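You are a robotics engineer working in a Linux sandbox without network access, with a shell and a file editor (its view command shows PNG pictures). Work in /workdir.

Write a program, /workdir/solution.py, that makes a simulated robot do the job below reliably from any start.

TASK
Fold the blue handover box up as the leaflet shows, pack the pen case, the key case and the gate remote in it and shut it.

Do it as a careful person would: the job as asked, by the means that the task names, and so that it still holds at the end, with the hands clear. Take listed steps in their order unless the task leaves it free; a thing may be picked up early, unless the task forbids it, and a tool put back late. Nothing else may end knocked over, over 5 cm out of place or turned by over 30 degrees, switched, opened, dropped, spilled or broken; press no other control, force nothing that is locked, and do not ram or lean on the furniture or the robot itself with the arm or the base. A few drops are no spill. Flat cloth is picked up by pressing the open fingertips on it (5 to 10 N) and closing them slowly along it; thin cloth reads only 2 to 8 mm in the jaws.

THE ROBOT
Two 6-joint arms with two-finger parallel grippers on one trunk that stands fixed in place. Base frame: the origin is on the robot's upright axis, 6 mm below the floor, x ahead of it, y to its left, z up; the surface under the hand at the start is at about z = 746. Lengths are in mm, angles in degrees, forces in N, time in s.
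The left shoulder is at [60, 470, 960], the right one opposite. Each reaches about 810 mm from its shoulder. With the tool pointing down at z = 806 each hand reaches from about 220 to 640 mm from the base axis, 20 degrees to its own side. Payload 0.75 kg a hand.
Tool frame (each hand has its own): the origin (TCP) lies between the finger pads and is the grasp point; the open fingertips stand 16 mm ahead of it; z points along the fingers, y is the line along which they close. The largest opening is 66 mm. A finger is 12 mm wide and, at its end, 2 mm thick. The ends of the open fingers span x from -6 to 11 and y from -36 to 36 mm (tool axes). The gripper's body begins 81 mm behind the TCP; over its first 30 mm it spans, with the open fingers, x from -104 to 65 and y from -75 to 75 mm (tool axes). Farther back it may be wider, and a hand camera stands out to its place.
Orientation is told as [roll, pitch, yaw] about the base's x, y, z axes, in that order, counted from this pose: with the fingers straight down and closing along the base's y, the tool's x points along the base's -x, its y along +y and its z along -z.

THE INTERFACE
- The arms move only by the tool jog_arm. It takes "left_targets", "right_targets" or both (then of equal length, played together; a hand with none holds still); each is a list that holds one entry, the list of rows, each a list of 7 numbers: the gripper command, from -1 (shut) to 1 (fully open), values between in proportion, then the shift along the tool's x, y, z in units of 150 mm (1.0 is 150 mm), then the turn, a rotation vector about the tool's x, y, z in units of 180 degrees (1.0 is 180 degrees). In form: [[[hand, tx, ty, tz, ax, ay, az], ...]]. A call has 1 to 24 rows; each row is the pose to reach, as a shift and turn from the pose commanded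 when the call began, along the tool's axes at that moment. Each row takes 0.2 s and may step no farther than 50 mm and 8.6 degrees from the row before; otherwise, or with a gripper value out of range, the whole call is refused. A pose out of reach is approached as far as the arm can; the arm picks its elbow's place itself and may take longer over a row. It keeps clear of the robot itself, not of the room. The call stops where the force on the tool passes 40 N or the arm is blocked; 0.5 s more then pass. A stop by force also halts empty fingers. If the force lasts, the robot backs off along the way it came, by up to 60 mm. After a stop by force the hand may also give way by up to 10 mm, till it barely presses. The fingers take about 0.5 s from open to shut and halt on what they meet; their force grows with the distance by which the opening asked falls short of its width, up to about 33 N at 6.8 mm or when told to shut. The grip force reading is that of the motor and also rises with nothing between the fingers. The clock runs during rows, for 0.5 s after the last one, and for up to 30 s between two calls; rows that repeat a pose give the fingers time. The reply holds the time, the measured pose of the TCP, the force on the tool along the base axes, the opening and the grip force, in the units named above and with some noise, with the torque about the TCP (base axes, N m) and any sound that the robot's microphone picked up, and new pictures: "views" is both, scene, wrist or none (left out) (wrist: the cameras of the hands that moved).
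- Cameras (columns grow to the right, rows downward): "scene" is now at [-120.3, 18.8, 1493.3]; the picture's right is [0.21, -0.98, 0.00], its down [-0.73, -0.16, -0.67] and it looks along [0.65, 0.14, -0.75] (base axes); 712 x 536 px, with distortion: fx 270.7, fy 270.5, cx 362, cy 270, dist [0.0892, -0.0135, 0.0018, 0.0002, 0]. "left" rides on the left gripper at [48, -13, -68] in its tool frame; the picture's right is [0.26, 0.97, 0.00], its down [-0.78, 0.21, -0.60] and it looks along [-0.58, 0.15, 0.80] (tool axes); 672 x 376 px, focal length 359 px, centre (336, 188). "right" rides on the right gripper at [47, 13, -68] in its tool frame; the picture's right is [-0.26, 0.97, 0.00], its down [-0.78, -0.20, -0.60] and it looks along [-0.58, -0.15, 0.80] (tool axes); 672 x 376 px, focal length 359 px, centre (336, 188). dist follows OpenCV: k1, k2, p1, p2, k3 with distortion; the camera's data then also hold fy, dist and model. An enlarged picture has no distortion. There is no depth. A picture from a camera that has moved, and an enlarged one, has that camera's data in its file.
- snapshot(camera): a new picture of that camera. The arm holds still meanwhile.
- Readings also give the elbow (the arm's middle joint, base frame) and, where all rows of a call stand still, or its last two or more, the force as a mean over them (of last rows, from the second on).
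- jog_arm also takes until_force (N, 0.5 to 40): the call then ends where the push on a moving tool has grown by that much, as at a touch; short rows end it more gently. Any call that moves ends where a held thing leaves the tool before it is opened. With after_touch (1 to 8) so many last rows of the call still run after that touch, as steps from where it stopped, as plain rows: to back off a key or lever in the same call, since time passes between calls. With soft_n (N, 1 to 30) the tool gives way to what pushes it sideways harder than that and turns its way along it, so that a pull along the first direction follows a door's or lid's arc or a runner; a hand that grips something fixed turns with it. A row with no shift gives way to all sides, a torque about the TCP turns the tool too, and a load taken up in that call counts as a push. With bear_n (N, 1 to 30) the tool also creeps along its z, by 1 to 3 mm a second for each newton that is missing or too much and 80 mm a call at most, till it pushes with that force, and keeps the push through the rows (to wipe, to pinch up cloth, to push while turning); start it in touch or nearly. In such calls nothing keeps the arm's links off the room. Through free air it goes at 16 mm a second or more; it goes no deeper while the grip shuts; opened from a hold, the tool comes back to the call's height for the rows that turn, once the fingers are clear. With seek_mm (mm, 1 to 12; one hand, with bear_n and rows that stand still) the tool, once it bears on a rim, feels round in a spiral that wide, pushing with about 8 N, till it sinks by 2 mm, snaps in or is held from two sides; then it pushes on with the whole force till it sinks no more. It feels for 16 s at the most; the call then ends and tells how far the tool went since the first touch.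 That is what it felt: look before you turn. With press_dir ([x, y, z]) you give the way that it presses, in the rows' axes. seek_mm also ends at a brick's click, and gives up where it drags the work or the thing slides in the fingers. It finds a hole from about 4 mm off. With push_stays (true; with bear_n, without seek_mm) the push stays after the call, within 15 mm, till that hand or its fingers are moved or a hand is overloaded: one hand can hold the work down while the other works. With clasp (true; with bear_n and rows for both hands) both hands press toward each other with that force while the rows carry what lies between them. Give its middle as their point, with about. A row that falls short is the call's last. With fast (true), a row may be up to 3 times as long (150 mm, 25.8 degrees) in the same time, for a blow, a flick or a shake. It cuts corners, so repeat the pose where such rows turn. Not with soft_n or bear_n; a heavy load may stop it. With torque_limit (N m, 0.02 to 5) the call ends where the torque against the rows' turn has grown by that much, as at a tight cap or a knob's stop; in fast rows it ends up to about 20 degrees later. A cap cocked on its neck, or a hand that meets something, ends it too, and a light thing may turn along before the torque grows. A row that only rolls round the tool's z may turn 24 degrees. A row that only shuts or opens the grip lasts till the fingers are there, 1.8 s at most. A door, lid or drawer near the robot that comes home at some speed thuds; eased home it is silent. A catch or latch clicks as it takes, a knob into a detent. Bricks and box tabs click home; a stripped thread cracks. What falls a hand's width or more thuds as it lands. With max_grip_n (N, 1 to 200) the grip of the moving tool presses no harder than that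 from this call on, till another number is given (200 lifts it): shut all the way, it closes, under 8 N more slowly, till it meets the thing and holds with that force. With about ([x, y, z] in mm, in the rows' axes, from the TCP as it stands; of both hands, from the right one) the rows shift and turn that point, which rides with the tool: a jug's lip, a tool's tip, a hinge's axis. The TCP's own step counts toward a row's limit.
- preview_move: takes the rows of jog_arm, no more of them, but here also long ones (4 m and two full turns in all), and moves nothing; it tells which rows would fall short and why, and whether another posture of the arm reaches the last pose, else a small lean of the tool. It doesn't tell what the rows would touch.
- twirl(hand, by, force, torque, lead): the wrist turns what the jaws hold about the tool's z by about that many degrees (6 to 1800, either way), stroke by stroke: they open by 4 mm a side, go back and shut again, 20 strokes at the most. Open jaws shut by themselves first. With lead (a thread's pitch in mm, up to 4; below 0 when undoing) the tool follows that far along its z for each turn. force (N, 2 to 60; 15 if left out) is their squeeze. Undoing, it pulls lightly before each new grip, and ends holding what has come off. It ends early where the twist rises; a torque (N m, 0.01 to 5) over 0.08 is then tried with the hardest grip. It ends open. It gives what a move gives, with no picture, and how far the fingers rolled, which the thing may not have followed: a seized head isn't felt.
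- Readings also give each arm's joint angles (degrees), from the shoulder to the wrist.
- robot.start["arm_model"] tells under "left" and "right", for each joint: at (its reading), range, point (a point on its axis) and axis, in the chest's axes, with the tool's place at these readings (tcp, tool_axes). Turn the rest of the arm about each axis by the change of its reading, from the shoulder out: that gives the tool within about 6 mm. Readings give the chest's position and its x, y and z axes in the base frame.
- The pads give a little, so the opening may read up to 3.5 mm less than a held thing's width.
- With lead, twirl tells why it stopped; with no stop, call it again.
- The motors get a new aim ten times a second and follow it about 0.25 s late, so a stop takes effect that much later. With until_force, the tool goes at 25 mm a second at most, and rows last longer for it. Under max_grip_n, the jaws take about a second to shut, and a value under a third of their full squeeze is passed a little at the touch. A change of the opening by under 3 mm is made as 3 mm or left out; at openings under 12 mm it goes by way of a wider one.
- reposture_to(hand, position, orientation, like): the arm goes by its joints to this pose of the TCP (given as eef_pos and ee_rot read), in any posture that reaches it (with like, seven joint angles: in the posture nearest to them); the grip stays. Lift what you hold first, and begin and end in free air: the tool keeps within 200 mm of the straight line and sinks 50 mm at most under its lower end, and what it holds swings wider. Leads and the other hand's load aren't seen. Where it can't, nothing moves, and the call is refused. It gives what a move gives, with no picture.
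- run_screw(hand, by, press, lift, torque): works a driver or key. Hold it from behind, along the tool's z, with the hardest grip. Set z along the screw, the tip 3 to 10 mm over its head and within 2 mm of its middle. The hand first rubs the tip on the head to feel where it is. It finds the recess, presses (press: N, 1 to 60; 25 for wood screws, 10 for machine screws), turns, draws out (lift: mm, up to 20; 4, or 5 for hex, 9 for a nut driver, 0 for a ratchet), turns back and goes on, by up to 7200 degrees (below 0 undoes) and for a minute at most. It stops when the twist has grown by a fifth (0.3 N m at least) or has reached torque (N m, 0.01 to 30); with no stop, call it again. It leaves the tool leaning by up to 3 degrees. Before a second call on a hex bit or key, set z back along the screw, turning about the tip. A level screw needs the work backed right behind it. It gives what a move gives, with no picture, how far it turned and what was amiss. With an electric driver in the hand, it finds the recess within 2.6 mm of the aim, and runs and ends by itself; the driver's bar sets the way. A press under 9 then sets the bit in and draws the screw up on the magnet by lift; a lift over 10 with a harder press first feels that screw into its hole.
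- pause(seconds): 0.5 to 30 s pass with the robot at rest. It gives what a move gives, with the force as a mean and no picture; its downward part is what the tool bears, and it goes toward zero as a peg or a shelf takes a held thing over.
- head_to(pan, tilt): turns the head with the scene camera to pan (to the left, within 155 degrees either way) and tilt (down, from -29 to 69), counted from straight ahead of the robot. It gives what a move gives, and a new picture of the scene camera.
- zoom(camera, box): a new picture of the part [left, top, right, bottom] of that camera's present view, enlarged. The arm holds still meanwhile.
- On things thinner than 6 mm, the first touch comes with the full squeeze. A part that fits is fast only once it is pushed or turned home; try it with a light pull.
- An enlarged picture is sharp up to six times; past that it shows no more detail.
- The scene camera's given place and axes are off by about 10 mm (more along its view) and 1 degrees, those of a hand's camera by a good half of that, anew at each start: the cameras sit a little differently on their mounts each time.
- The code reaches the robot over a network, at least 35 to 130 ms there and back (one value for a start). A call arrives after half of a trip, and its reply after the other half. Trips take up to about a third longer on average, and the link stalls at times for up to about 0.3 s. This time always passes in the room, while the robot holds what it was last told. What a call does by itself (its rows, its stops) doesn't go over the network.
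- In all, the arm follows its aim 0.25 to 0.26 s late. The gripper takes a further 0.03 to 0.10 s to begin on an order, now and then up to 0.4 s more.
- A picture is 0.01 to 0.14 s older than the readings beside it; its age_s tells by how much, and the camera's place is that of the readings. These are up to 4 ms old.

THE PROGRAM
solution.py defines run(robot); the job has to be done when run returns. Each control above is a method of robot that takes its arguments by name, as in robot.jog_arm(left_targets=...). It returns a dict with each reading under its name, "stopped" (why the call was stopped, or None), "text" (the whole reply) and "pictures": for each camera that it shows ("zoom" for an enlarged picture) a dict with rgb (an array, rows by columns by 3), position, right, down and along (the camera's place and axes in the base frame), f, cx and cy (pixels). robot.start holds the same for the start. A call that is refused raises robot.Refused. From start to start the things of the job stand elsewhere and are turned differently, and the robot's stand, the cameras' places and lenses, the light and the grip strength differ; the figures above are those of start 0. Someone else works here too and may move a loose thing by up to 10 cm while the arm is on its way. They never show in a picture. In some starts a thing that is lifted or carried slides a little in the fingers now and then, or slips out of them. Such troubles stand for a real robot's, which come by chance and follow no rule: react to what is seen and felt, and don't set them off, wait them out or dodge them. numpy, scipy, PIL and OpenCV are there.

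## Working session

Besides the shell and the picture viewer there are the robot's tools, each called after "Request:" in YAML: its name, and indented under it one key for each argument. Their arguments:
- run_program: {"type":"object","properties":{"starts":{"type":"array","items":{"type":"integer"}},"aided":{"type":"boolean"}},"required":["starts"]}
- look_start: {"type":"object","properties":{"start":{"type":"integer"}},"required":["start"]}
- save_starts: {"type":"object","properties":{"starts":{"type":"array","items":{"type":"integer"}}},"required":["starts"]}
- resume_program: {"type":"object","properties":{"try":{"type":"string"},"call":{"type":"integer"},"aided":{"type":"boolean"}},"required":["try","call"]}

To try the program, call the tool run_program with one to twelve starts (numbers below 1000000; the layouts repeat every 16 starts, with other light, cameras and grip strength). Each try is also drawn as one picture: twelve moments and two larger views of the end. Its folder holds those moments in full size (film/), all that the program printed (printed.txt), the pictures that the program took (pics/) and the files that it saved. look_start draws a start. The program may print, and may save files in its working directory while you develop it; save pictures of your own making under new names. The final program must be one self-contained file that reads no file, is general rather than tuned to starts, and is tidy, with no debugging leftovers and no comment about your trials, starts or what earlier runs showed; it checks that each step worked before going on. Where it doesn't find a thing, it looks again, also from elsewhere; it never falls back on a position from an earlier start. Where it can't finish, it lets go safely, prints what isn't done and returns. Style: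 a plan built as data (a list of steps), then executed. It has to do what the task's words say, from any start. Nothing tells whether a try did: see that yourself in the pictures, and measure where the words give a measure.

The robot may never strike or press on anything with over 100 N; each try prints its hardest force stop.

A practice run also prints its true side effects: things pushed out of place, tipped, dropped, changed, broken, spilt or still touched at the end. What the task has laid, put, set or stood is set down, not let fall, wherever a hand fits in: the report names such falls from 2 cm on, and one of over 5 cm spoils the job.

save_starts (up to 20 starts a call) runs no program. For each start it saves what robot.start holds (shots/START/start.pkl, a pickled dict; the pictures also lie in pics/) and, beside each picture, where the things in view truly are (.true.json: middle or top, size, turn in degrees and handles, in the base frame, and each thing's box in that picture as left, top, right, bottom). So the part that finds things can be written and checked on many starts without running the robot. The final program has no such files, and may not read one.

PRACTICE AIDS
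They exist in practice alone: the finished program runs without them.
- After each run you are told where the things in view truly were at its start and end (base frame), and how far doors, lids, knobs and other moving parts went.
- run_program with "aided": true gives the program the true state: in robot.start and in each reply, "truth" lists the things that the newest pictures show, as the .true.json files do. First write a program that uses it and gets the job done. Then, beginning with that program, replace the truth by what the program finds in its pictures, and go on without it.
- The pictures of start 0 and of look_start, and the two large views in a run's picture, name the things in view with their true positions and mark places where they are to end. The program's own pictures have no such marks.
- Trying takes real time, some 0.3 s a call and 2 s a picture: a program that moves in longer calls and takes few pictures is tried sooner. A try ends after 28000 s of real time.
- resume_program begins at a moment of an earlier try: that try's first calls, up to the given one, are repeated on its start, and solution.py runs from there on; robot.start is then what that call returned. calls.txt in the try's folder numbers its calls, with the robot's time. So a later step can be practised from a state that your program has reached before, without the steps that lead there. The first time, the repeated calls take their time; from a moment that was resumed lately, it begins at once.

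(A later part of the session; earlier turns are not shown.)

```bash
cd /workdir && wc -l src/*.py dev/* && cat src/a_geom.py src/b_arm.py
```

```text
     97 src/a_geom.py
    207 src/b_arm.py
    116 src/c_box.py
    147 src/d_vision.py
    121 src/e_cell.py
     74 src/f_fold.py
      3 dev/V.npy
      0 dev/__pycache__
     91 dev/dbg.py
     10 dev/exp.py
     55 dev/fingerfit.py
     66 dev/flatfit.py
     36 dev/kinfit.py
     50 dev/lib0.py
     19 dev/maps.py
      3 dev/mk.sh
     13 dev/mont.py
     11 dev/off.py
     16 dev/rect.py
     15 dev/servo.py
      5 dev/show.sh
      2 dev/sub.py
   1157 totalwc: dev/__pycache__: Is a directory
```

```bash
cd /workdir && cat src/c_box.py src/d_vision.py
```

```text
# ---------------------------------------------------------------- the box
# Box frame: origin in the middle of the floor panel, y toward the lid, z up.

CARD = 3.0
SIDE_X, WALL_Y, EAR_Y, WING_X = 94.0, 79.0, 75.5, 89.7
SIDE_H, WALL_H, TOP_W, INNER_H, LID_L, WING_H, FLAP_H = 50.8, 51.5, 6.7, 48.6, 147.9, 42.8, 42.8


def mirrored(half):
    return half + [(-x, y) for x, y in reversed(half)]


def blank_panels():
    """name: (parent, a point on the crease, the crease's axis, outline), all on the flat blank."""
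    panels = {
        "floor": (None, None, None, mirrored([(94, -79), (94, 79)])),
        "front": ("floor", (0, -79), -X, mirrored([(95.7, -130.5), (95.7, -79)])),
        "top": ("front", (0, -130.5), -X, mirrored([(90.8, -137.2), (91, -130.5)])),
        "inner": ("top", (0, -137.2), -X, mirrored([(33.8, -185.8), (36.2, -188.8), (67.3, -188.8),
                                                    (69.4, -185.8), (88.2, -185.8), (90.8, -137.2)])),
        "back": ("floor", (0, 79), X, mirrored([(94.3, 79), (94.3, 130.5)])),
        "lid": ("back", (0, 130.5), X, mirrored([(90, 130.5), (90, 278.4)])),
        "flap": ("lid", (0, 278.4), X, mirrored([(84.9, 278.4), (73.2, 321.2)])),
    }
    for s in (-1, 1):
        def outline(*points):
            return [(s * x, y) for x, y in points][::s]

        panels["side", s] = ("floor", (s * SIDE_X, 0), -s * Y, outline((94, -75.7), (144.8, -75.7), (144.8, 75.7), (94, 75.7)))
        panels["front ear", s] = (("side", s), (0, -EAR_Y), -X,
                                  outline((97, -75.5), (97, -135.5), (133, -135.5), (142.9, -115.3), (142.9, -75.5)))
        panels["back ear", s] = (("side", s), (0, EAR_Y), X,
                                 outline((142.9, 75.5), (142.9, 114.2), (133, 134), (97, 134), (97, 75.5)))
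        panels["wing", s] = ("lid", (s * WING_X, 0), -s * Y,
                             outline((90, 136.6), (98, 138.4), (106.2, 143.8), (114.5, 152.6), (122.9, 165.1),
                                     (132.5, 183.3), (132.5, 254.9), (90, 271.6)))
    return panels


PANELS = blank_panels()
NAMES = list(PANELS)
OUTLINES = [np.array(p[3], np.float32) for p in PANELS.values()]
SLOTS = [np.array([(s * 33.5, -74.9), (s * 33.5, -70.3), (s * 70, -70.3), (s * 70, -74.9)][::s], np.float32) for s in (-1, 1)]


def panel_map():
    """Which panel lies at each half millimetre of the flat blank (-1 for none)."""
    chart = np.full((1200, 800), -1, np.int32)
    for index, outline in list(enumerate(OUTLINES)) + [(-1, slot) for slot in SLOTS]:
        cv2.fillPoly(chart, [np.round((outline + 200) * 2).astype(np.int32)], index)
    return chart


PANEL_MAP = panel_map()


def panel_at(points):
    cells = np.clip(np.round((points[..., :2] + 200) * 2), 0, (799, 1199)).astype(int)
    return PANEL_MAP[cells[..., 1], cells[..., 0]]


def cut_edges():
    """Samples along the cut edges of the blank: panel, place, and outward direction."""
    samples = []
    for index, outline in list(enumerate(OUTLINES)) + [(0, slot) for slot in SLOTS]:
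        for a, b in zip(outline, np.roll(outline, -1, axis=0)):
            count = int(norm(b - a) / 3)
            out = unit(vec(b[1] - a[1], a[0] - b[0]))
            for share in (np.arange(count) + 0.5) / max(count, 1):
                point = a + (b - a) * share
                if panel_at(point + out) < 0:
                    samples.append((index, *point, 0, *out, 0))
    samples = np.array(samples)
    return samples[:, 0].astype(int), samples[:, 1:4], samples[:, 4:]


EDGE_PANEL, EDGE_POINT, EDGE_OUT = cut_edges()


def carried_by(name):
    """Indices of the panels that move with this panel's crease."""
    return [NAMES.index(name)] + [i for child in NAMES if PANELS[child][0] == name for i in carried_by(child)]


class Box:
    """Pose of the box and the angles of its creases."""

    def __init__(self, T, folds=None):
        self.T = T
        self.folds = dict(folds or dict.fromkeys(NAMES[1:], 0.0))

    def folded(self, changes):
        return Box(self.T, {**self.folds, **changes})

    def at(self, x, y, z):
        return apply(self.T, (x, y, z))

    def frames(self):
        """For each panel, the pose that takes flat blank coordinates to the room."""
        frames = {"floor": self.T}
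        for name in NAMES[1:]:
            parent, point, axis, _ = PANELS[name]
            frames[name] = frames[parent] @ about(vec(*point, 0), axis, self.folds[name])
        return frames

    def cast(self, eye, rays):
        """First panel that each ray from eye meets (-1 for none), and how many ray lengths away."""
        panel, depth = np.full(len(rays), -1), np.full(len(rays), np.inf)
        for index, T in enumerate(self.frames().values()):
            origin, way = apply(inverse(T), eye), rays @ T[:3, :3]
            along = (np.sign(origin[2]) * CARD / 2 - origin[2]) / (way[:, 2] + 1e-9)
            hit = (along > 0) & (along < depth) & (panel_at(origin + way * along[:, None]) == index)
            panel[hit], depth[hit] = index, along[hit]
        return panel, depth


# ---------------------------------------------------------------- seeing

def camera_pose(picture):
    return pose(squared(np.stack([picture["right"], picture["down"], picture["along"]], axis=1)), picture["position"])


class View:
    """A picture with the pose of its camera."""

    def __init__(self, picture, T):
        self.picture, self.T = picture, T
        self.rgb = picture["rgb"].astype(np.float32)
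        self.light = self.rgb.max(axis=2)
        tint = self.rgb[..., 2] - self.rgb[..., 0]
        card = tint > np.maximum(18, 0.3 * self.light)
        self.blue = np.clip(tint / np.median(np.append(tint[card], 60)), -1, 1.2).astype(np.float32)

    def project(self, points):
        p = self.picture
        local = apply(inverse(self.T), points)
        xy = local[..., :2] / np.maximum(local[..., 2:], 1.0)
        if "dist" in p:
            r2 = np.minimum((xy ** 2).sum(-1, keepdims=True), 3)
            xy = xy * (1 + p["dist"][0] * r2 + p["dist"][1] * r2 ** 2)
        return xy * (p["f"], p.get("fy", p["f"])) + (p["cx"] - 0.5, p["cy"] - 0.5)

    def sample(self, image, pixels, outside=np.nan):
        pixels = np.clip(pixels, -99, 9999).astype(np.float32)
        return cv2.remap(image, pixels[..., 0], pixels[..., 1], cv2.INTER_LINEAR, borderValue=outside)

    def from_above(self, image, corner, shape, cell):
        """The image laid on the level plane through corner; rows run along y, columns along x."""
        rows, columns = np.indices(shape)
        return self.sample(image, self.project(corner + cell * (columns[..., None] * X + rows[..., None] * Y)), 0)

    def slopes(self, points, normals):
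        """Pixels along the image normals for each millimetre that the points move."""
        here = self.project(points)
        return np.stack([((self.project(points + 0.1 * axis) - here) * normals).sum(1) * 10 for axis in (X, Y, Z)], axis=1)


def twist_columns(slopes, points, frame):
    """Change of each edge's place for a shift (mm) and turn (degrees) of the points in this frame."""
    turning = np.radians(np.cross(points - frame[:3, 3], slopes))
    return np.hstack([slopes @ frame[:3, :3], turning @ frame[:3, :3]])


def robust_step(J, misses, scale, drift, doubt):
    """Gauss-Newton step that discounts outliers and pulls back toward the first guess."""
    step, prior = np.zeros(J.shape[1]), 1 / np.square(doubt)
    for spread in (3, 2, 1.4, 1, 1):
        weights = 1 / (1 + ((misses - J @ step) / (scale * spread)) ** 2) ** 2 / (2 * scale) ** 2
        H = J.T @ (J * weights[:, None])
        step = np.linalg.solve(H + np.diag(prior), J.T @ (weights * misses) - prior * drift)
    return step, H


FINGER = np.array([(x, y, z) for z, xs, ys in ((16, (-0.25, 9.73), (0.03, 1.72)), (-16, (-11.58, 16.12), (3.07, 15.6)))
                   for x in xs for y in ys])


def finger_edges(view, reach):
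    """Outline points of the open fingers, their image normals, and how far off the picture shows them."""
    points, normals = [], []
    for finger in (1, -1):
        corners = (FINGER + Y * OPEN / 2) * (1, finger, 1)
        pixels = view.project(corners)
        hull = cv2.convexHull(pixels.astype(np.float32), returnPoints=False)[:, 0]
        for a, b in zip(hull, np.roll(hull, -1)):
            if min(a, b) < 4:
                run = pixels[b] - pixels[a]
                count = 1 + int(norm(run) / 4)
                points += [corners[a] + (corners[b] - corners[a]) * (k + 0.5) / count for k in range(count)]
                normals += [unit(vec(run[1], -run[0]))] * count
    points, normals = np.array(points), np.array(normals)
    offsets = np.arange(-reach - 3, reach + 3.1, 0.5)
    light = view.sample(view.light, view.project(points)[:, None] + normals[:, None] * offsets[:, None], 0)
    root = np.sqrt(np.minimum(light, 100))
    rise = np.where(root[:, :-10] < 7.5, root[:, 10:] - root[:, :-10], 0)
    window = rise.argmax(1)[:, None] + np.arange(10)
    weights = np.maximum(np.take_along_axis(np.diff(light), window, axis=1), 1e-3) ** 2
    misses = (weights * (offsets[window] + 0.25)).sum(1) / weights.sum(1)
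    found = rise.max(1) > 2.5
    return points[found], normals[found], misses[found]


def fit_mount(views, mount):
    """True pose of a hand camera in the tool frame, from how the open fingers look."""
    drift = np.zeros(6)
    for reach in (70, 50, 30, 15, 8, 4, 3):
        rows, misses = [], []
        for view in views:
            view.T = inverse(small_pose(drift)) @ mount
            points, normals, miss = finger_edges(view, reach)
            rows.append(twist_columns(view.slopes(points, normals), points, np.eye(4)))
            misses.append(miss)
        drift += robust_step(np.vstack(rows), np.concatenate(misses), reach / 4, drift, vec(6, 6, 6, 0.15, 0.15, 0.15))[0]
    return inverse(small_pose(drift)) @ mount


def find_blank(view, height):
    """Rough pose of the flat blank on a table of about this height, or None."""
    cell, corner = 5.0, vec(-350, -900, height)
    votes = np.where(view.blue > 0.5, 1.0, np.where(view.blue < -0.15, -1.0, 0.0) * (view.light > 75))
    chart = view.from_above(votes.astype(np.float32), corner, (400, 310), cell)
    best = (0.0, None)
    for yaw in range(0, 360, 3):
        shape = np.full((141, 141), 0, np.float32)
        for outline in OUTLINES:
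            cv2.fillPoly(shape, [np.round(outline @ spin(Z * yaw)[:2, :2].T / cell + 70).astype(np.int32)], 1)
        pattern = 2 * shape - cv2.dilate(shape, np.ones((7, 7)))
        _, score, _, (column, row) = cv2.minMaxLoc(cv2.matchTemplate(chart, pattern, cv2.TM_CCORR) / shape.sum())
        if score > best[0]:
            best = score, pose(spin(Z * yaw), corner + cell * vec(column + 70, row + 70, 0))
    return best[1] if best[0] > 0.6 else None


def rim_edges(view, reach):
    """Rim points of the flat blank, their image normals, and how far off the picture shows them."""
    points = EDGE_POINT + Z * CARD / 2
    pixels = view.project(points)
    run = unit(view.project(points + np.cross(Z, EDGE_OUT)) - pixels)
    normals = np.stack([-run[:, 1], run[:, 0]], axis=1)
    offsets = np.arange(-reach - 6, reach + 6.1, 0.5)
    probes = pixels[:, None] + normals[:, None] * offsets[:, None]
    blue, light = view.sample(view.blue, probes), view.sample(view.light, probes)
    before, after = blue[:, 12:-13] - 0.3, blue[:, 13:-12] - 0.3
    edge = ((before >= 0) & (after < 0) & (blue[:, 6:-19] > 0.55) & (np.minimum(blue[:, 19:-6], blue[:, 25:]) < 0)
            & (np.maximum(light[:, 19:-6], light[:, 25:]) > 70))
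    places = np.where(edge, offsets[12:-13] + 0.5 * before / (before - after + 1e-9), np.inf)
    misses = places[np.arange(len(points)), np.abs(places).argmin(1)]
    found = np.isfinite(misses)
    return points[found], normals[found], misses[found]


def fit_camera(view):
    """Refine view.T, a camera's pose in the flat blank's frame. Returns the fit's weight matrix, or None."""
    for reach in (60, 50, 40, 30, 20, 12, 8, 5, 3, 3):
        points, normals, misses = rim_edges(view, reach)
        J = -twist_columns(view.slopes(points, normals), points, view.T)
        step, H = robust_step(J, misses, reach / 5, np.zeros(6), vec(12, 12, 12, 4, 4, 4))
        view.T = view.T @ small_pose(step)
    if (np.abs(misses) < 0.7).sum() < max(90, 0.75 * len(misses)):
        return None
    return np.linalg.cholesky(np.linalg.inv(np.linalg.inv(H) + np.diag([0.1] * 3 + [0.004] * 3))).T
```

```bash
cd /workdir && cat src/e_cell.py src/f_fold.py dev/dbg.py dev/mk.sh dev/show.sh dev/off.py; cat solution.py | tail -60
```

```text
# ---------------------------------------------------------------- the work place

TABLE_GUESS = 742.0


class Cell:
    """The robot, and what it knows of the things on the table."""

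    def __init__(self, robot):
        self.robot = robot
        self.left, self.right = Arm(robot, "left"), Arm(robot, "right")
        self.head = robot.start["pictures"]["scene"]
        self.head_pose = camera_pose(self.head)
        self.table = TABLE_GUESS
        self.box = None

    def overview(self):
        return View(self.robot.snapshot(camera="scene")["pictures"]["scene"], self.head_pose)

    def close_up(self, points):
        """Enlarged picture from the head that holds all these points."""
        pixels = View(self.head, self.head_pose).project(points)
        size = self.head["rgb"].shape[1::-1]
        corners = np.clip([pixels.min(0) - 7, pixels.max(0) + 8], 0, size)
        reply = self.robot.zoom(camera="scene", box=[int(v) for v in corners.ravel()])
        return View(reply["pictures"]["zoom"], self.head_pose)

    def hand_view(self, arm):
        return View(self.robot.snapshot(camera=arm.side)["pictures"][arm.side], arm.tool @ arm.mount)

    def park(self, arm):
        side = np.sign(arm.shoulder[1])
        arm.swing(pose(TOOL_DOWN, arm.shoulder + vec(250, side * 60, 110)), OPEN, self.table + 240)

    def sight_blank(self):
        """Pose of the flat blank as the head sees it."""
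        T = find_blank(self.overview(), self.table + CARD / 2)
        if T is None:
            raise Trouble("the flat blank is not in view")
        view = self.close_up(apply(T, EDGE_POINT))
        view.T = inverse(T) @ self.head_pose
        if fit_camera(view) is None:
            raise Trouble("the blank's outline does not fit")
        return self.head_pose @ inverse(view.T)


def level(T):
    return pose(spin(Z * heading(T[:3, 0])), T[:3, 3])


def leaning(arm, point, lean, yaw):
    """Fingers down, then turned about the upright by yaw and leant away from the arm's shoulder."""
    return spin(np.cross(unit((point - arm.shoulder) * (1, 1, 0)), Z) * lean) @ spin(Z * yaw) @ TOOL_DOWN


def find_the_blank(cell):
    for arm in (cell.left, cell.right):
        arm.reposture(shift(Z * 15) @ arm.command)
        cell.park(arm)
    for pan, tilt in ((8, 48), (30, 48), (-15, 48)):
        cell.head = cell.robot.head_to(pan=pan, tilt=tilt)["pictures"]["scene"]
        cell.head_pose = camera_pose(cell.head)
        try:
            T = cell.sight_blank()
        except Trouble:
            continue
        cell.box = Box(level(T))
        cell.head_pose = cell.box.T @ inverse(T) @ cell.head_pose
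        cell.table = T[2, 3] - CARD / 2
        return
    raise Trouble("the flat blank was not found")


def survey_poses(cell, arm):
    """Varied tool poses from which the hand camera sees the blank."""
    centre = cell.box.at(0, 40, 0)
    out = unit((centre - arm.shoulder) * (1, 1, 0))
    across = np.cross(Z, out)
    poses = []
    for lean, cant, yaw, distance in ((0, 0, 0, 380), (20, 20, 60, 330), (50, -15, 130, 340), (20, -20, 90, 300),
                                      (-10, 15, 10, 290), (15, -15, -60, 380), (35, 15, -110, 300)):
        for extra in range(0, 60, 5):
            R = spin(-across * (lean + extra * 0.4)) @ spin(out * cant) @ spin(Z * (heading(out) + yaw)) @ TOOL_DOWN
            sight = R @ unit(arm.mount[:3, 2] - 0.15 * arm.mount[:3, 1])
            T = pose(R, centre - out * extra * 2 - sight * (distance + 3 * extra) - R @ arm.mount[:3, 3])
            T[2, 3] = max(T[2, 3], cell.table + 130, 990 if T[0, 3] < 280 else 0)
            if arm.margin(T) > 8:
                poses.append(T)
                break
    return poses


def calibrate(cell, side):
    """Find the arm's joint offsets and camera mount from pictures of the flat blank."""
    arm = getattr(cell, side)
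    shots = []
    for T in survey_poses(cell, arm):
        arm.swing(T, OPEN, cell.table + 100)
        shots.append((arm.joints(), cell.hand_view(arm)))
    cell.park(arm)
    arm.mount = mount = fit_mount([view for _, view in shots], arm.mount)
    for _ in range(2):
        fits = []
        for q, view in shots:
            view.T = inverse(cell.box.T) @ arm.true_pose(q) @ arm.mount
            weight = fit_camera(view)
            if weight is not None:
                fits.append((q, cell.box.T @ view.T, weight))

        def misfit(x):
            arm.offsets, arm.base, arm.mount = x[:6], x[6:9], about(TIP, x[9:], 1) @ mount
            return np.concatenate([x / np.repeat((2.5, 15, 0.2), (6, 3, 3))] + [
                weight @ pose_vector(inverse(T) @ arm.true_pose(q) @ arm.mount) for q, T, weight in fits])

        misses = misfit(least_squares(misfit, np.zeros(12), loss="soft_l1").x)[12:]
    pickle.dump((fits,mount),open(f'cal_{side}.pkl','wb'))  #DEV
    print('calib', side, len(shots), len(fits), arm.offsets, arm.base, np.abs(misses).reshape(-1, 6).max(1))  #DEV
    if len(fits) < 4 or np.median(np.abs(misses)) > 2:
        raise Trouble(f"the {side} hand's pictures of the blank do not agree")


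# ---------------------------------------------------------------- folding

class Stance:
    """A way to hold the hand over a crease, with the jaws across it.

    The frame has x from the crease toward its parent panel, y along the crease and z up."""

    def __init__(self, frame, pitch=0.0, inner=1):
        self.frame, self.pitch, self.inner = frame, pitch, inner

    def pose(self, x, z, roll, opening, y=0.0):
        """Tool pose with the inner fingertip at x, z and the hand rolled over toward the parent panel."""
        R = spin(Y * roll) @ spin(X * self.pitch) @ tool_axes(-Z, X * self.inner)
        low_corner = 5 * R[:, 0] * np.sign(np.round(R[2, 0], 2))
        return self.frame @ tool_at(vec(x, y, z) + low_corner, R, self.inner, opening)

    def path(self, *keys):
        """Waypoints through keys of (x, z, roll, opening), close enough to follow in straight lines."""
        points = []
        for a, b in zip(keys, keys[1:]):
            count = 1 + int(np.abs(np.subtract(b, a)).max() / 3.01)
            points += [(self.pose(*key), key[3]) for key in np.linspace(a, b, count + 1)[1:]]
        return points

    def tip(self, arm):
        return apply(inverse(self.frame), arm.tip(self.inner))


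def crease_frame(box, name, along=0.0):
    """Frame on the inner face of the parent panel at this panel's crease."""
    parent, point, axis, _ = PANELS[name]
    return box.frames()[parent] @ pose(np.stack([np.cross(axis, Z), axis, Z], axis=1), vec(*point, CARD / 2) + np.abs(axis) * along)


def bearing(arm, newtons):
    return dict(bear_n=newtons, push_stays=True, press_dir=(-arm.command[2, :3]).tolist())


def lift_off(arm, height, opening=None):
    """Rise from a press, and bring the commanded pose back in step with the robot's."""
    arm.move(shift(Z * height) @ arm.target, opening, pace=10)
    arm.reposture(arm.command)


def pinch_up(cell, arm, stance, length, roll):
    """Press the parent panel with one finger, pinch the flat panel's edge with the other and roll it up."""
    x, wide = 8.0, length + 12
    arm.swing(stance.pose(x, 10, -2.3, wide), wide, cell.table + 90)
    arm.move(stance.pose(x, -0.5, -2.3, wide), pace=1.5)
    arm.move(stance.pose(x, -2, -2.3, wide - 4), wide - 4)
    arm.jaws(length - 15, rows=3, max_grip_n=10, **bearing(arm, 14))
    note(cell, 'pinched', arm, stance.inner)  #DEV
    held = arm.opening
    arm.follow([(T, arm.grip) for T, _ in stance.path((x, -2, -2.3, held), (x - 2, -2, roll, length - 2))], **bearing(arm, 14))
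    arm.reply = arm.robot.pause(seconds=4)
    note(cell, 'rolled', arm, stance.inner, 'w')  #DEV
    if arm.opening < length - 10:
        raise Trouble("the panel's edge slipped off the finger")
    arm.follow(stance.path((x - 2, -2, roll, length - 2), (x - 2, -2, roll - 6, length + 5), (x - 2, -2, 0, length + 5)),
               max_grip_n=200, **bearing(arm, 6))
    note(cell, 'back', arm, stance.inner, 'w')  #DEV


def crease_over(cell, arm, stance, roll):
    """With the inner fingertip in the crease, shut the jaws on the raised panel and bend it past upright."""
    arm.follow(stance.path((6, -2, 0, arm.grip), (3, -2, 0, 0)), **bearing(arm, 12))
    note(cell, 'shut', arm, stance.inner, 'w')  #DEV
    arm.follow(stance.path((3, -2, 0, 0), (3, -2, roll, 0)), **bearing(arm, 8))
    arm.reply = arm.robot.pause(seconds=9)
    note(cell, 'over', arm, stance.inner, 'w')  #DEV
    arm.follow(stance.path((3, -2, roll, 0), (3, -2, 0, 0), (12, -2, -6, 22)), **bearing(arm, 3))
    lift_off(arm, 75)
import sys,pickle,time,glob
np.set_printoptions(suppress=True,linewidth=220,precision=1)
TN={'left side':('side',-1),'right side':('side',1),'left front ear':('front ear',-1),'right front ear':('front ear',1),'left back ear':('back ear',-1),'right back ear':('back ear',1),'front wall':'front','wall top':'top','inner wall':'inner','back wall':'back','lid':'lid','lid flap':'flap','left lid wing':('wing',-1),'right lid wing':('wing',1)}
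SH={('side',-1):'L',('side',1):'R',('front ear',-1):'LF',('front ear',1):'RF',('back ear',-1):'LB',('back ear',1):'RB','front':'F','top':'T','inner':'I','back':'B','lid':'lid','flap':'flap',('wing',-1):'LW',('wing',1):'RW'}
class Spy:
    """Development wrapper: logs extra reply text, keeps the newest truth."""
    def __init__(s,robot):
        s._r=robot;s.start=robot.start;s.Refused=robot.Refused;s.n=0;s.folds={};s.seen={};s.box=None;s.clock=0;s.things={};s._truth(robot.start)
        sys.stdout=open('log.txt','w',buffering=1)
    def _truth(s,r):
        if r.get('truth'):
            s.seen={TN[t['name'][18:]]:t['now'] for t in r['truth'] if t['name'][18:] in TN};s.folds.update(s.seen)
            s.things.update({t['name']:t for t in r['truth']});s.box=s.things.get('blue handover box')
    def __getattr__(s,k):
        def f(**kw):
            r=getattr(s._r,k)(**kw);s.n+=1;s._truth(r);s.clock=r.get('clock',s.clock)
            if k in('jog_arm','reposture_to','pause'):
                for l in r['text'].split('\n'):
                    if not l.startswith(('left_','right_','chest','head','clock','left joints','right joints','stops so far')):print('  TXT',s.n,l[:260])
            return r
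        return f
    def tr(s,all=False):
        if not s.box:return ''
        return f"box{[int(v) for v in s.box['centre']]},{s.box['yaw']:.0f},t{s.box['tilt']} "+' '.join(f"{SH[k]}{'=' if k in s.seen else '~'}{s.folds[k]:.1f}" for k in SH if k in s.folds and abs(s.folds[k])>.25)
def note(cell,tag,arm=None,finger=0,pic=None):
    r=cell.robot;arm=arm or cell.left;B=inverse(cell.box.T)
    if pic and 'w' in pic: draw(cell,cell.hand_view(arm),tag)
    if pic and 's' in pic: draw(cell,cell.close_up(apply(cell.box.T,[(x,y,z) for x in(-130,130) for y in ((-140,140) if 'l' not in pic else (-100,300)) for z in (0,70 if 'h' not in pic else 200)])),tag)
    if pic and 'o' in pic:
        o=cell.left if arm is cell.right else cell.right;v=View(r.start['pictures'].get(o.side) or dict(rgb=np.zeros((2,2,3)),f=359,cx=336,cy=188),o.tool@o.mount);c=v.project(arm.tip(-finger));k=70
        draw(cell,View(r.zoom(camera=o.side,box=[int(v) for v in np.clip([c[0]-k,c[1]-k*.6,c[0]+k,c[1]+k*.6],0,[672,376]*2)])['pictures']['zoom'],v.T),tag)
    print(f'[{r.n} {r.clock:.0f}s] {tag} aim',apply(B@arm.target,fingertip(finger,arm.opening)),'tip',apply(B,arm.tip(finger)),'F',B[:3,:3]@arm.force,'w',arm.opening,arm.reply[arm.side+'_finger_force'],r.tr())
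def save(cell,tag):
    r=cell.robot;cell.robot=cell.left.robot=cell.right.robot=None
    d={k:v for k,v in cell.__dict__.items() if k not in('left','right','box')}
    pickle.dump((d,cell.left.__dict__,cell.right.__dict__,cell.box.__dict__,r.n,r.folds),open(f'state_{tag}.pkl','wb'));cell.robot=cell.left.robot=cell.right.robot=r
    print(f'SAVED {tag} at call {r.n}')
def load(robot,path):
    d,l,r,b,n,f=pickle.load(open('/workdir/runs/'+path,'rb'));cell=Cell.__new__(Cell);cell.__dict__.update(d)
    cell.left=Arm.__new__(Arm);cell.right=Arm.__new__(Arm);cell.box=Box.__new__(Box)
    cell.left.__dict__.update(l);cell.right.__dict__.update(r);cell.box.__dict__.update(b)
    cell.robot=cell.left.robot=cell.right.robot=robot;robot.n=n;robot.folds={**f,**robot.folds};return cell
def resight(cell):
    v=cell.close_up(apply(cell.box.T,EDGE_POINT));v.T=inverse(cell.box.T)@cell.head_pose
    if fit_camera(v) is None: print('resight failed');return
    T=cell.head_pose@inverse(v.T);ray=T[:3,3]-cell.head_pose[:3,3];T[:3,3]+=ray*(cell.box.T[2,3]-T[2,3])/ray[2];cell.box.T=level(T)
def bye(cell):
    for a in(cell.left,cell.right):
        if a.target[2,3]<cell.table+250: a.move(shift(Z*60)@a.target,pace=20);cell.park(a)
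    cell.robot.head_to(pan=120,tilt=0)

def draw(cell,view,tag,box=None):
    import os;os.makedirs('my',exist_ok=True);r=cell.robot;box=box or cell.box
    name=f"my/{r.n:03d}_{tag.replace(' ','_')}";pickle.dump((view.picture,view.T,box.T,box.folds,r.folds,r.box,[(a.tool,a.opening,a.joints()) for a in(cell.left,cell.right)]),open(name+'.pkl','wb'))
    im=np.ascontiguousarray(view.picture['rgb'][...,::-1])
    for T,o in zip(box.frames().values(),OUTLINES):
        for a,b in zip(o,np.roll(o,-1,0)):
            n=int(norm(b-a)/5)+2
            for p in view.project(apply(T,np.c_[np.linspace(a,b,n),np.full(n,1.5)])):
                if np.abs(p).max()<2000:cv2.circle(im,(int(p[0]*8),int(p[1]*8)),4,(0,255,255),-1,cv2.LINE_AA,3)
    cv2.imwrite(name+'.png',im)
def servo_log(a,options):
    with open('servo.pkl','ab') as f:
        q=a.joints();P,A,T=a.links(q);F=a.force;M=np.array(a.reply[a.side+'_torque'])
        pickle.dump(dict(n=a.robot.n,side=a.side,cmd=a.angles(a.command),q=q,aim=a.aim,way=a.way,load=a.load(q),tau=np.cross(A,T[:3,3]-P)@F/1000+A@M,F=F,M=M,opt=options,stopped=a.reply['stopped']),f)
def experiment(f):
    def run(robot):
        robot=Spy(robot)
        try: f(robot)
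        except Exception:
            import traceback;print(traceback.format_exc()[-700:])
        robot.head_to(pan=120,tilt=0)
    return run
def true_box(things,folds):
    """Box from truth (pivots and centre), in the true base frame."""
    b=things['blue handover box'];P=[(None,vec(0,0,0),b['centre'])]
    for t in things.values():
        k=TN.get(t['name'][18:])
        if k in('front','back','top','inner','lid','flap') or k and k[0]=='side':P.append((PANELS[k][0],vec(*PANELS[k][1],0),t['pivot']))
        if k:P.append((k,vec(*(OUTLINES[NAMES.index(k)].min(0)+OUTLINES[NAMES.index(k)].max(0))/2,0),t['centre']))
    mk=lambda x:Box(pose(spin(Z*x[3]),x[:3])).folded(folds)
    def f(x):
        F=mk(x).frames();return np.concatenate([apply(F[k or 'floor'],p)-q for k,p,q in P]+[[x[3]-b['yaw']]])
    return mk(least_squares(f,[*b['centre'],b['yaw']],loss='soft_l1',f_scale=.5).x)
def sync(cell,show=True):
    r=cell.robot;r.things={};r.snapshot(camera='scene');tb=true_box(r.things,r.folds)
    if not hasattr(cell,'W'):cell.W=cell.box.T@inverse(tb.T)
    T=cell.W@tb.T;T[2,3]=cell.box.T[2,3];cell.box=Box(T,tb.folds)
    if show:print(f'[{r.n}] sync',r.tr())
def seeo(cell,arm,tag,finger=0):
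    draw(cell,cell.hand_view(cell.left if arm is cell.right else cell.right),tag);note(cell,tag,arm,finger)
#!/bin/bash
# dev/mk.sh < experiment  : solution.py = src + dbg + experiment
cd /workdir; cat > dev/exp.py; cat src/*.py dev/dbg.py dev/exp.py > solution.py; python3 -m py_compile solution.py
#!/bin/bash
# dev/show.sh [cols width sedrange] : log + montage of last run's pictures -> pics/m.png
cd /workdir; D=${D:-$(ls -d runs/* | tail -1)}; echo $D; cut -c1-230 $D/log.txt | tail -${N:-60}
[ -n "$1" ] && python3 dev/mont.py pics/m.png $1 $2 $(ls $D/my/*.png | tail -$3)
true
# offline helpers: exec(open('/workdir/dev/off.py').read())
import glob,pickle,json,types,sys,time
exec(''.join(open(f).read() for f in sorted(glob.glob('/workdir/src/*.py')))+open('/workdir/dev/dbg.py').read())
def fake(n):
    r=types.SimpleNamespace(start=pickle.load(open(f'/workdir/shots/{n}/start.pkl','rb')),n=0,folds={});return r
def truth(n):
    d={}
    for f in glob.glob(f'/workdir/shots/{n}/pics/*.true.json'):
        j=json.load(open(f))
        for t in (j if isinstance(j,list) else j['things']):d[t['name']]=t
    return d
    cell.robot=cell.left.robot=cell.right.robot=robot;robot.n=n;robot.folds={**f,**robot.folds};return cell
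def resight(cell):
    v=cell.close_up(apply(cell.box.T,EDGE_POINT));v.T=inverse(cell.box.T)@cell.head_pose
    if fit_camera(v) is None: print('resight failed');return
    T=cell.head_pose@inverse(v.T);ray=T[:3,3]-cell.head_pose[:3,3];T[:3,3]+=ray*(cell.box.T[2,3]-T[2,3])/ray[2];cell.box.T=level(T)
def bye(cell):
    for a in(cell.left,cell.right):
        if a.target[2,3]<cell.table+250: a.move(shift(Z*60)@a.target,pace=20);cell.park(a)
    cell.robot.head_to(pan=120,tilt=0)

def draw(cell,view,tag,box=None):
    import os;os.makedirs('my',exist_ok=True);r=cell.robot;box=box or cell.box
    name=f"my/{r.n:03d}_{tag.replace(' ','_')}";pickle.dump((view.picture,view.T,box.T,box.folds,r.folds,r.box,[(a.tool,a.opening,a.joints()) for a in(cell.left,cell.right)]),open(name+'.pkl','wb'))
    im=np.ascontiguousarray(view.picture['rgb'][...,::-1])
    for T,o in zip(box.frames().values(),OUTLINES):
        for a,b in zip(o,np.roll(o,-1,0)):
            n=int(norm(b-a)/5)+2
            for p in view.project(apply(T,np.c_[np.linspace(a,b,n),np.full(n,1.5)])):
                if np.abs(p).max()<2000:cv2.circle(im,(int(p[0]*8),int(p[1]*8)),4,(0,255,255),-1,cv2.LINE_AA,3)
    cv2.imwrite(name+'.png',im)
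def servo_log(a,options):
    with open('servo.pkl','ab') as f:
        q=a.joints();P,A,T=a.links(q);F=a.force;M=np.array(a.reply[a.side+'_torque'])
        pickle.dump(dict(n=a.robot.n,side=a.side,cmd=a.angles(a.command),q=q,aim=a.aim,way=a.way,load=a.load(q),tau=np.cross(A,T[:3,3]-P)@F/1000+A@M,F=F,M=M,opt=options,stopped=a.reply['stopped']),f)
def experiment(f):
    def run(robot):
        robot=Spy(robot)
        try: f(robot)
        except Exception:
            import traceback;print(traceback.format_exc()[-700:])
        robot.head_to(pan=120,tilt=0)
    return run
def true_box(things,folds):
    """Box from truth (pivots and centre), in the true base frame."""
    b=things['blue handover box'];P=[(None,vec(0,0,0),b['centre'])]
    for t in things.values():
        k=TN.get(t['name'][18:])
        if k in('front','back','top','inner','lid','flap') or k and k[0]=='side':P.append((PANELS[k][0],vec(*PANELS[k][1],0),t['pivot']))
        if k:P.append((k,vec(*(OUTLINES[NAMES.index(k)].min(0)+OUTLINES[NAMES.index(k)].max(0))/2,0),t['centre']))
    mk=lambda x:Box(pose(spin(Z*x[3]),x[:3])).folded(folds)
    def f(x):
        F=mk(x).frames();return np.concatenate([apply(F[k or 'floor'],p)-q for k,p,q in P]+[[x[3]-b['yaw']]])
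    return mk(least_squares(f,[*b['centre'],b['yaw']],loss='soft_l1',f_scale=.5).x)
def sync(cell,show=True):
    r=cell.robot;r.things={};r.snapshot(camera='scene');tb=true_box(r.things,r.folds)
    if not hasattr(cell,'W'):cell.W=cell.box.T@inverse(tb.T)
    T=cell.W@tb.T;T[2,3]=cell.box.T[2,3];cell.box=Box(T,tb.folds)
    if show:print(f'[{r.n}] sync',r.tr())
def seeo(cell,arm,tag,finger=0):
    draw(cell,cell.hand_view(cell.left if arm is cell.right else cell.right),tag);note(cell,tag,arm,finger)
@experiment
def run(robot):
    cell=load(robot,'010_start0/state_cal.pkl');a,b=cell.left,cell.right
    for m in(a,b): m.lag=LAG_GUESS.copy();m.lag_cov=np.array([np.diag(d**2) for d in LAG_DOUBT])
    sync(cell)
    for s in (1,-1):
        st=max((Stance(crease_frame(cell.box,('side',s),40),p,i) for p in (0,) for i in(1,-1)),key=lambda st:min(a.margin(st.pose(8,0,r,w)) for r in range(0,48,5) for w in(0,60)))
        print(st.inner,[a.solve(st.pose(8,0,r,w)) for r,w in((0,60),(25,0),(47,0))])
        pinch_up(cell,a,st,SIDE_H,50);crease_over(cell,a,st,46);sync(cell)
    cell.park(a);sync(cell);note(cell,'end',a,0,'s');save(cell,'sides')
```

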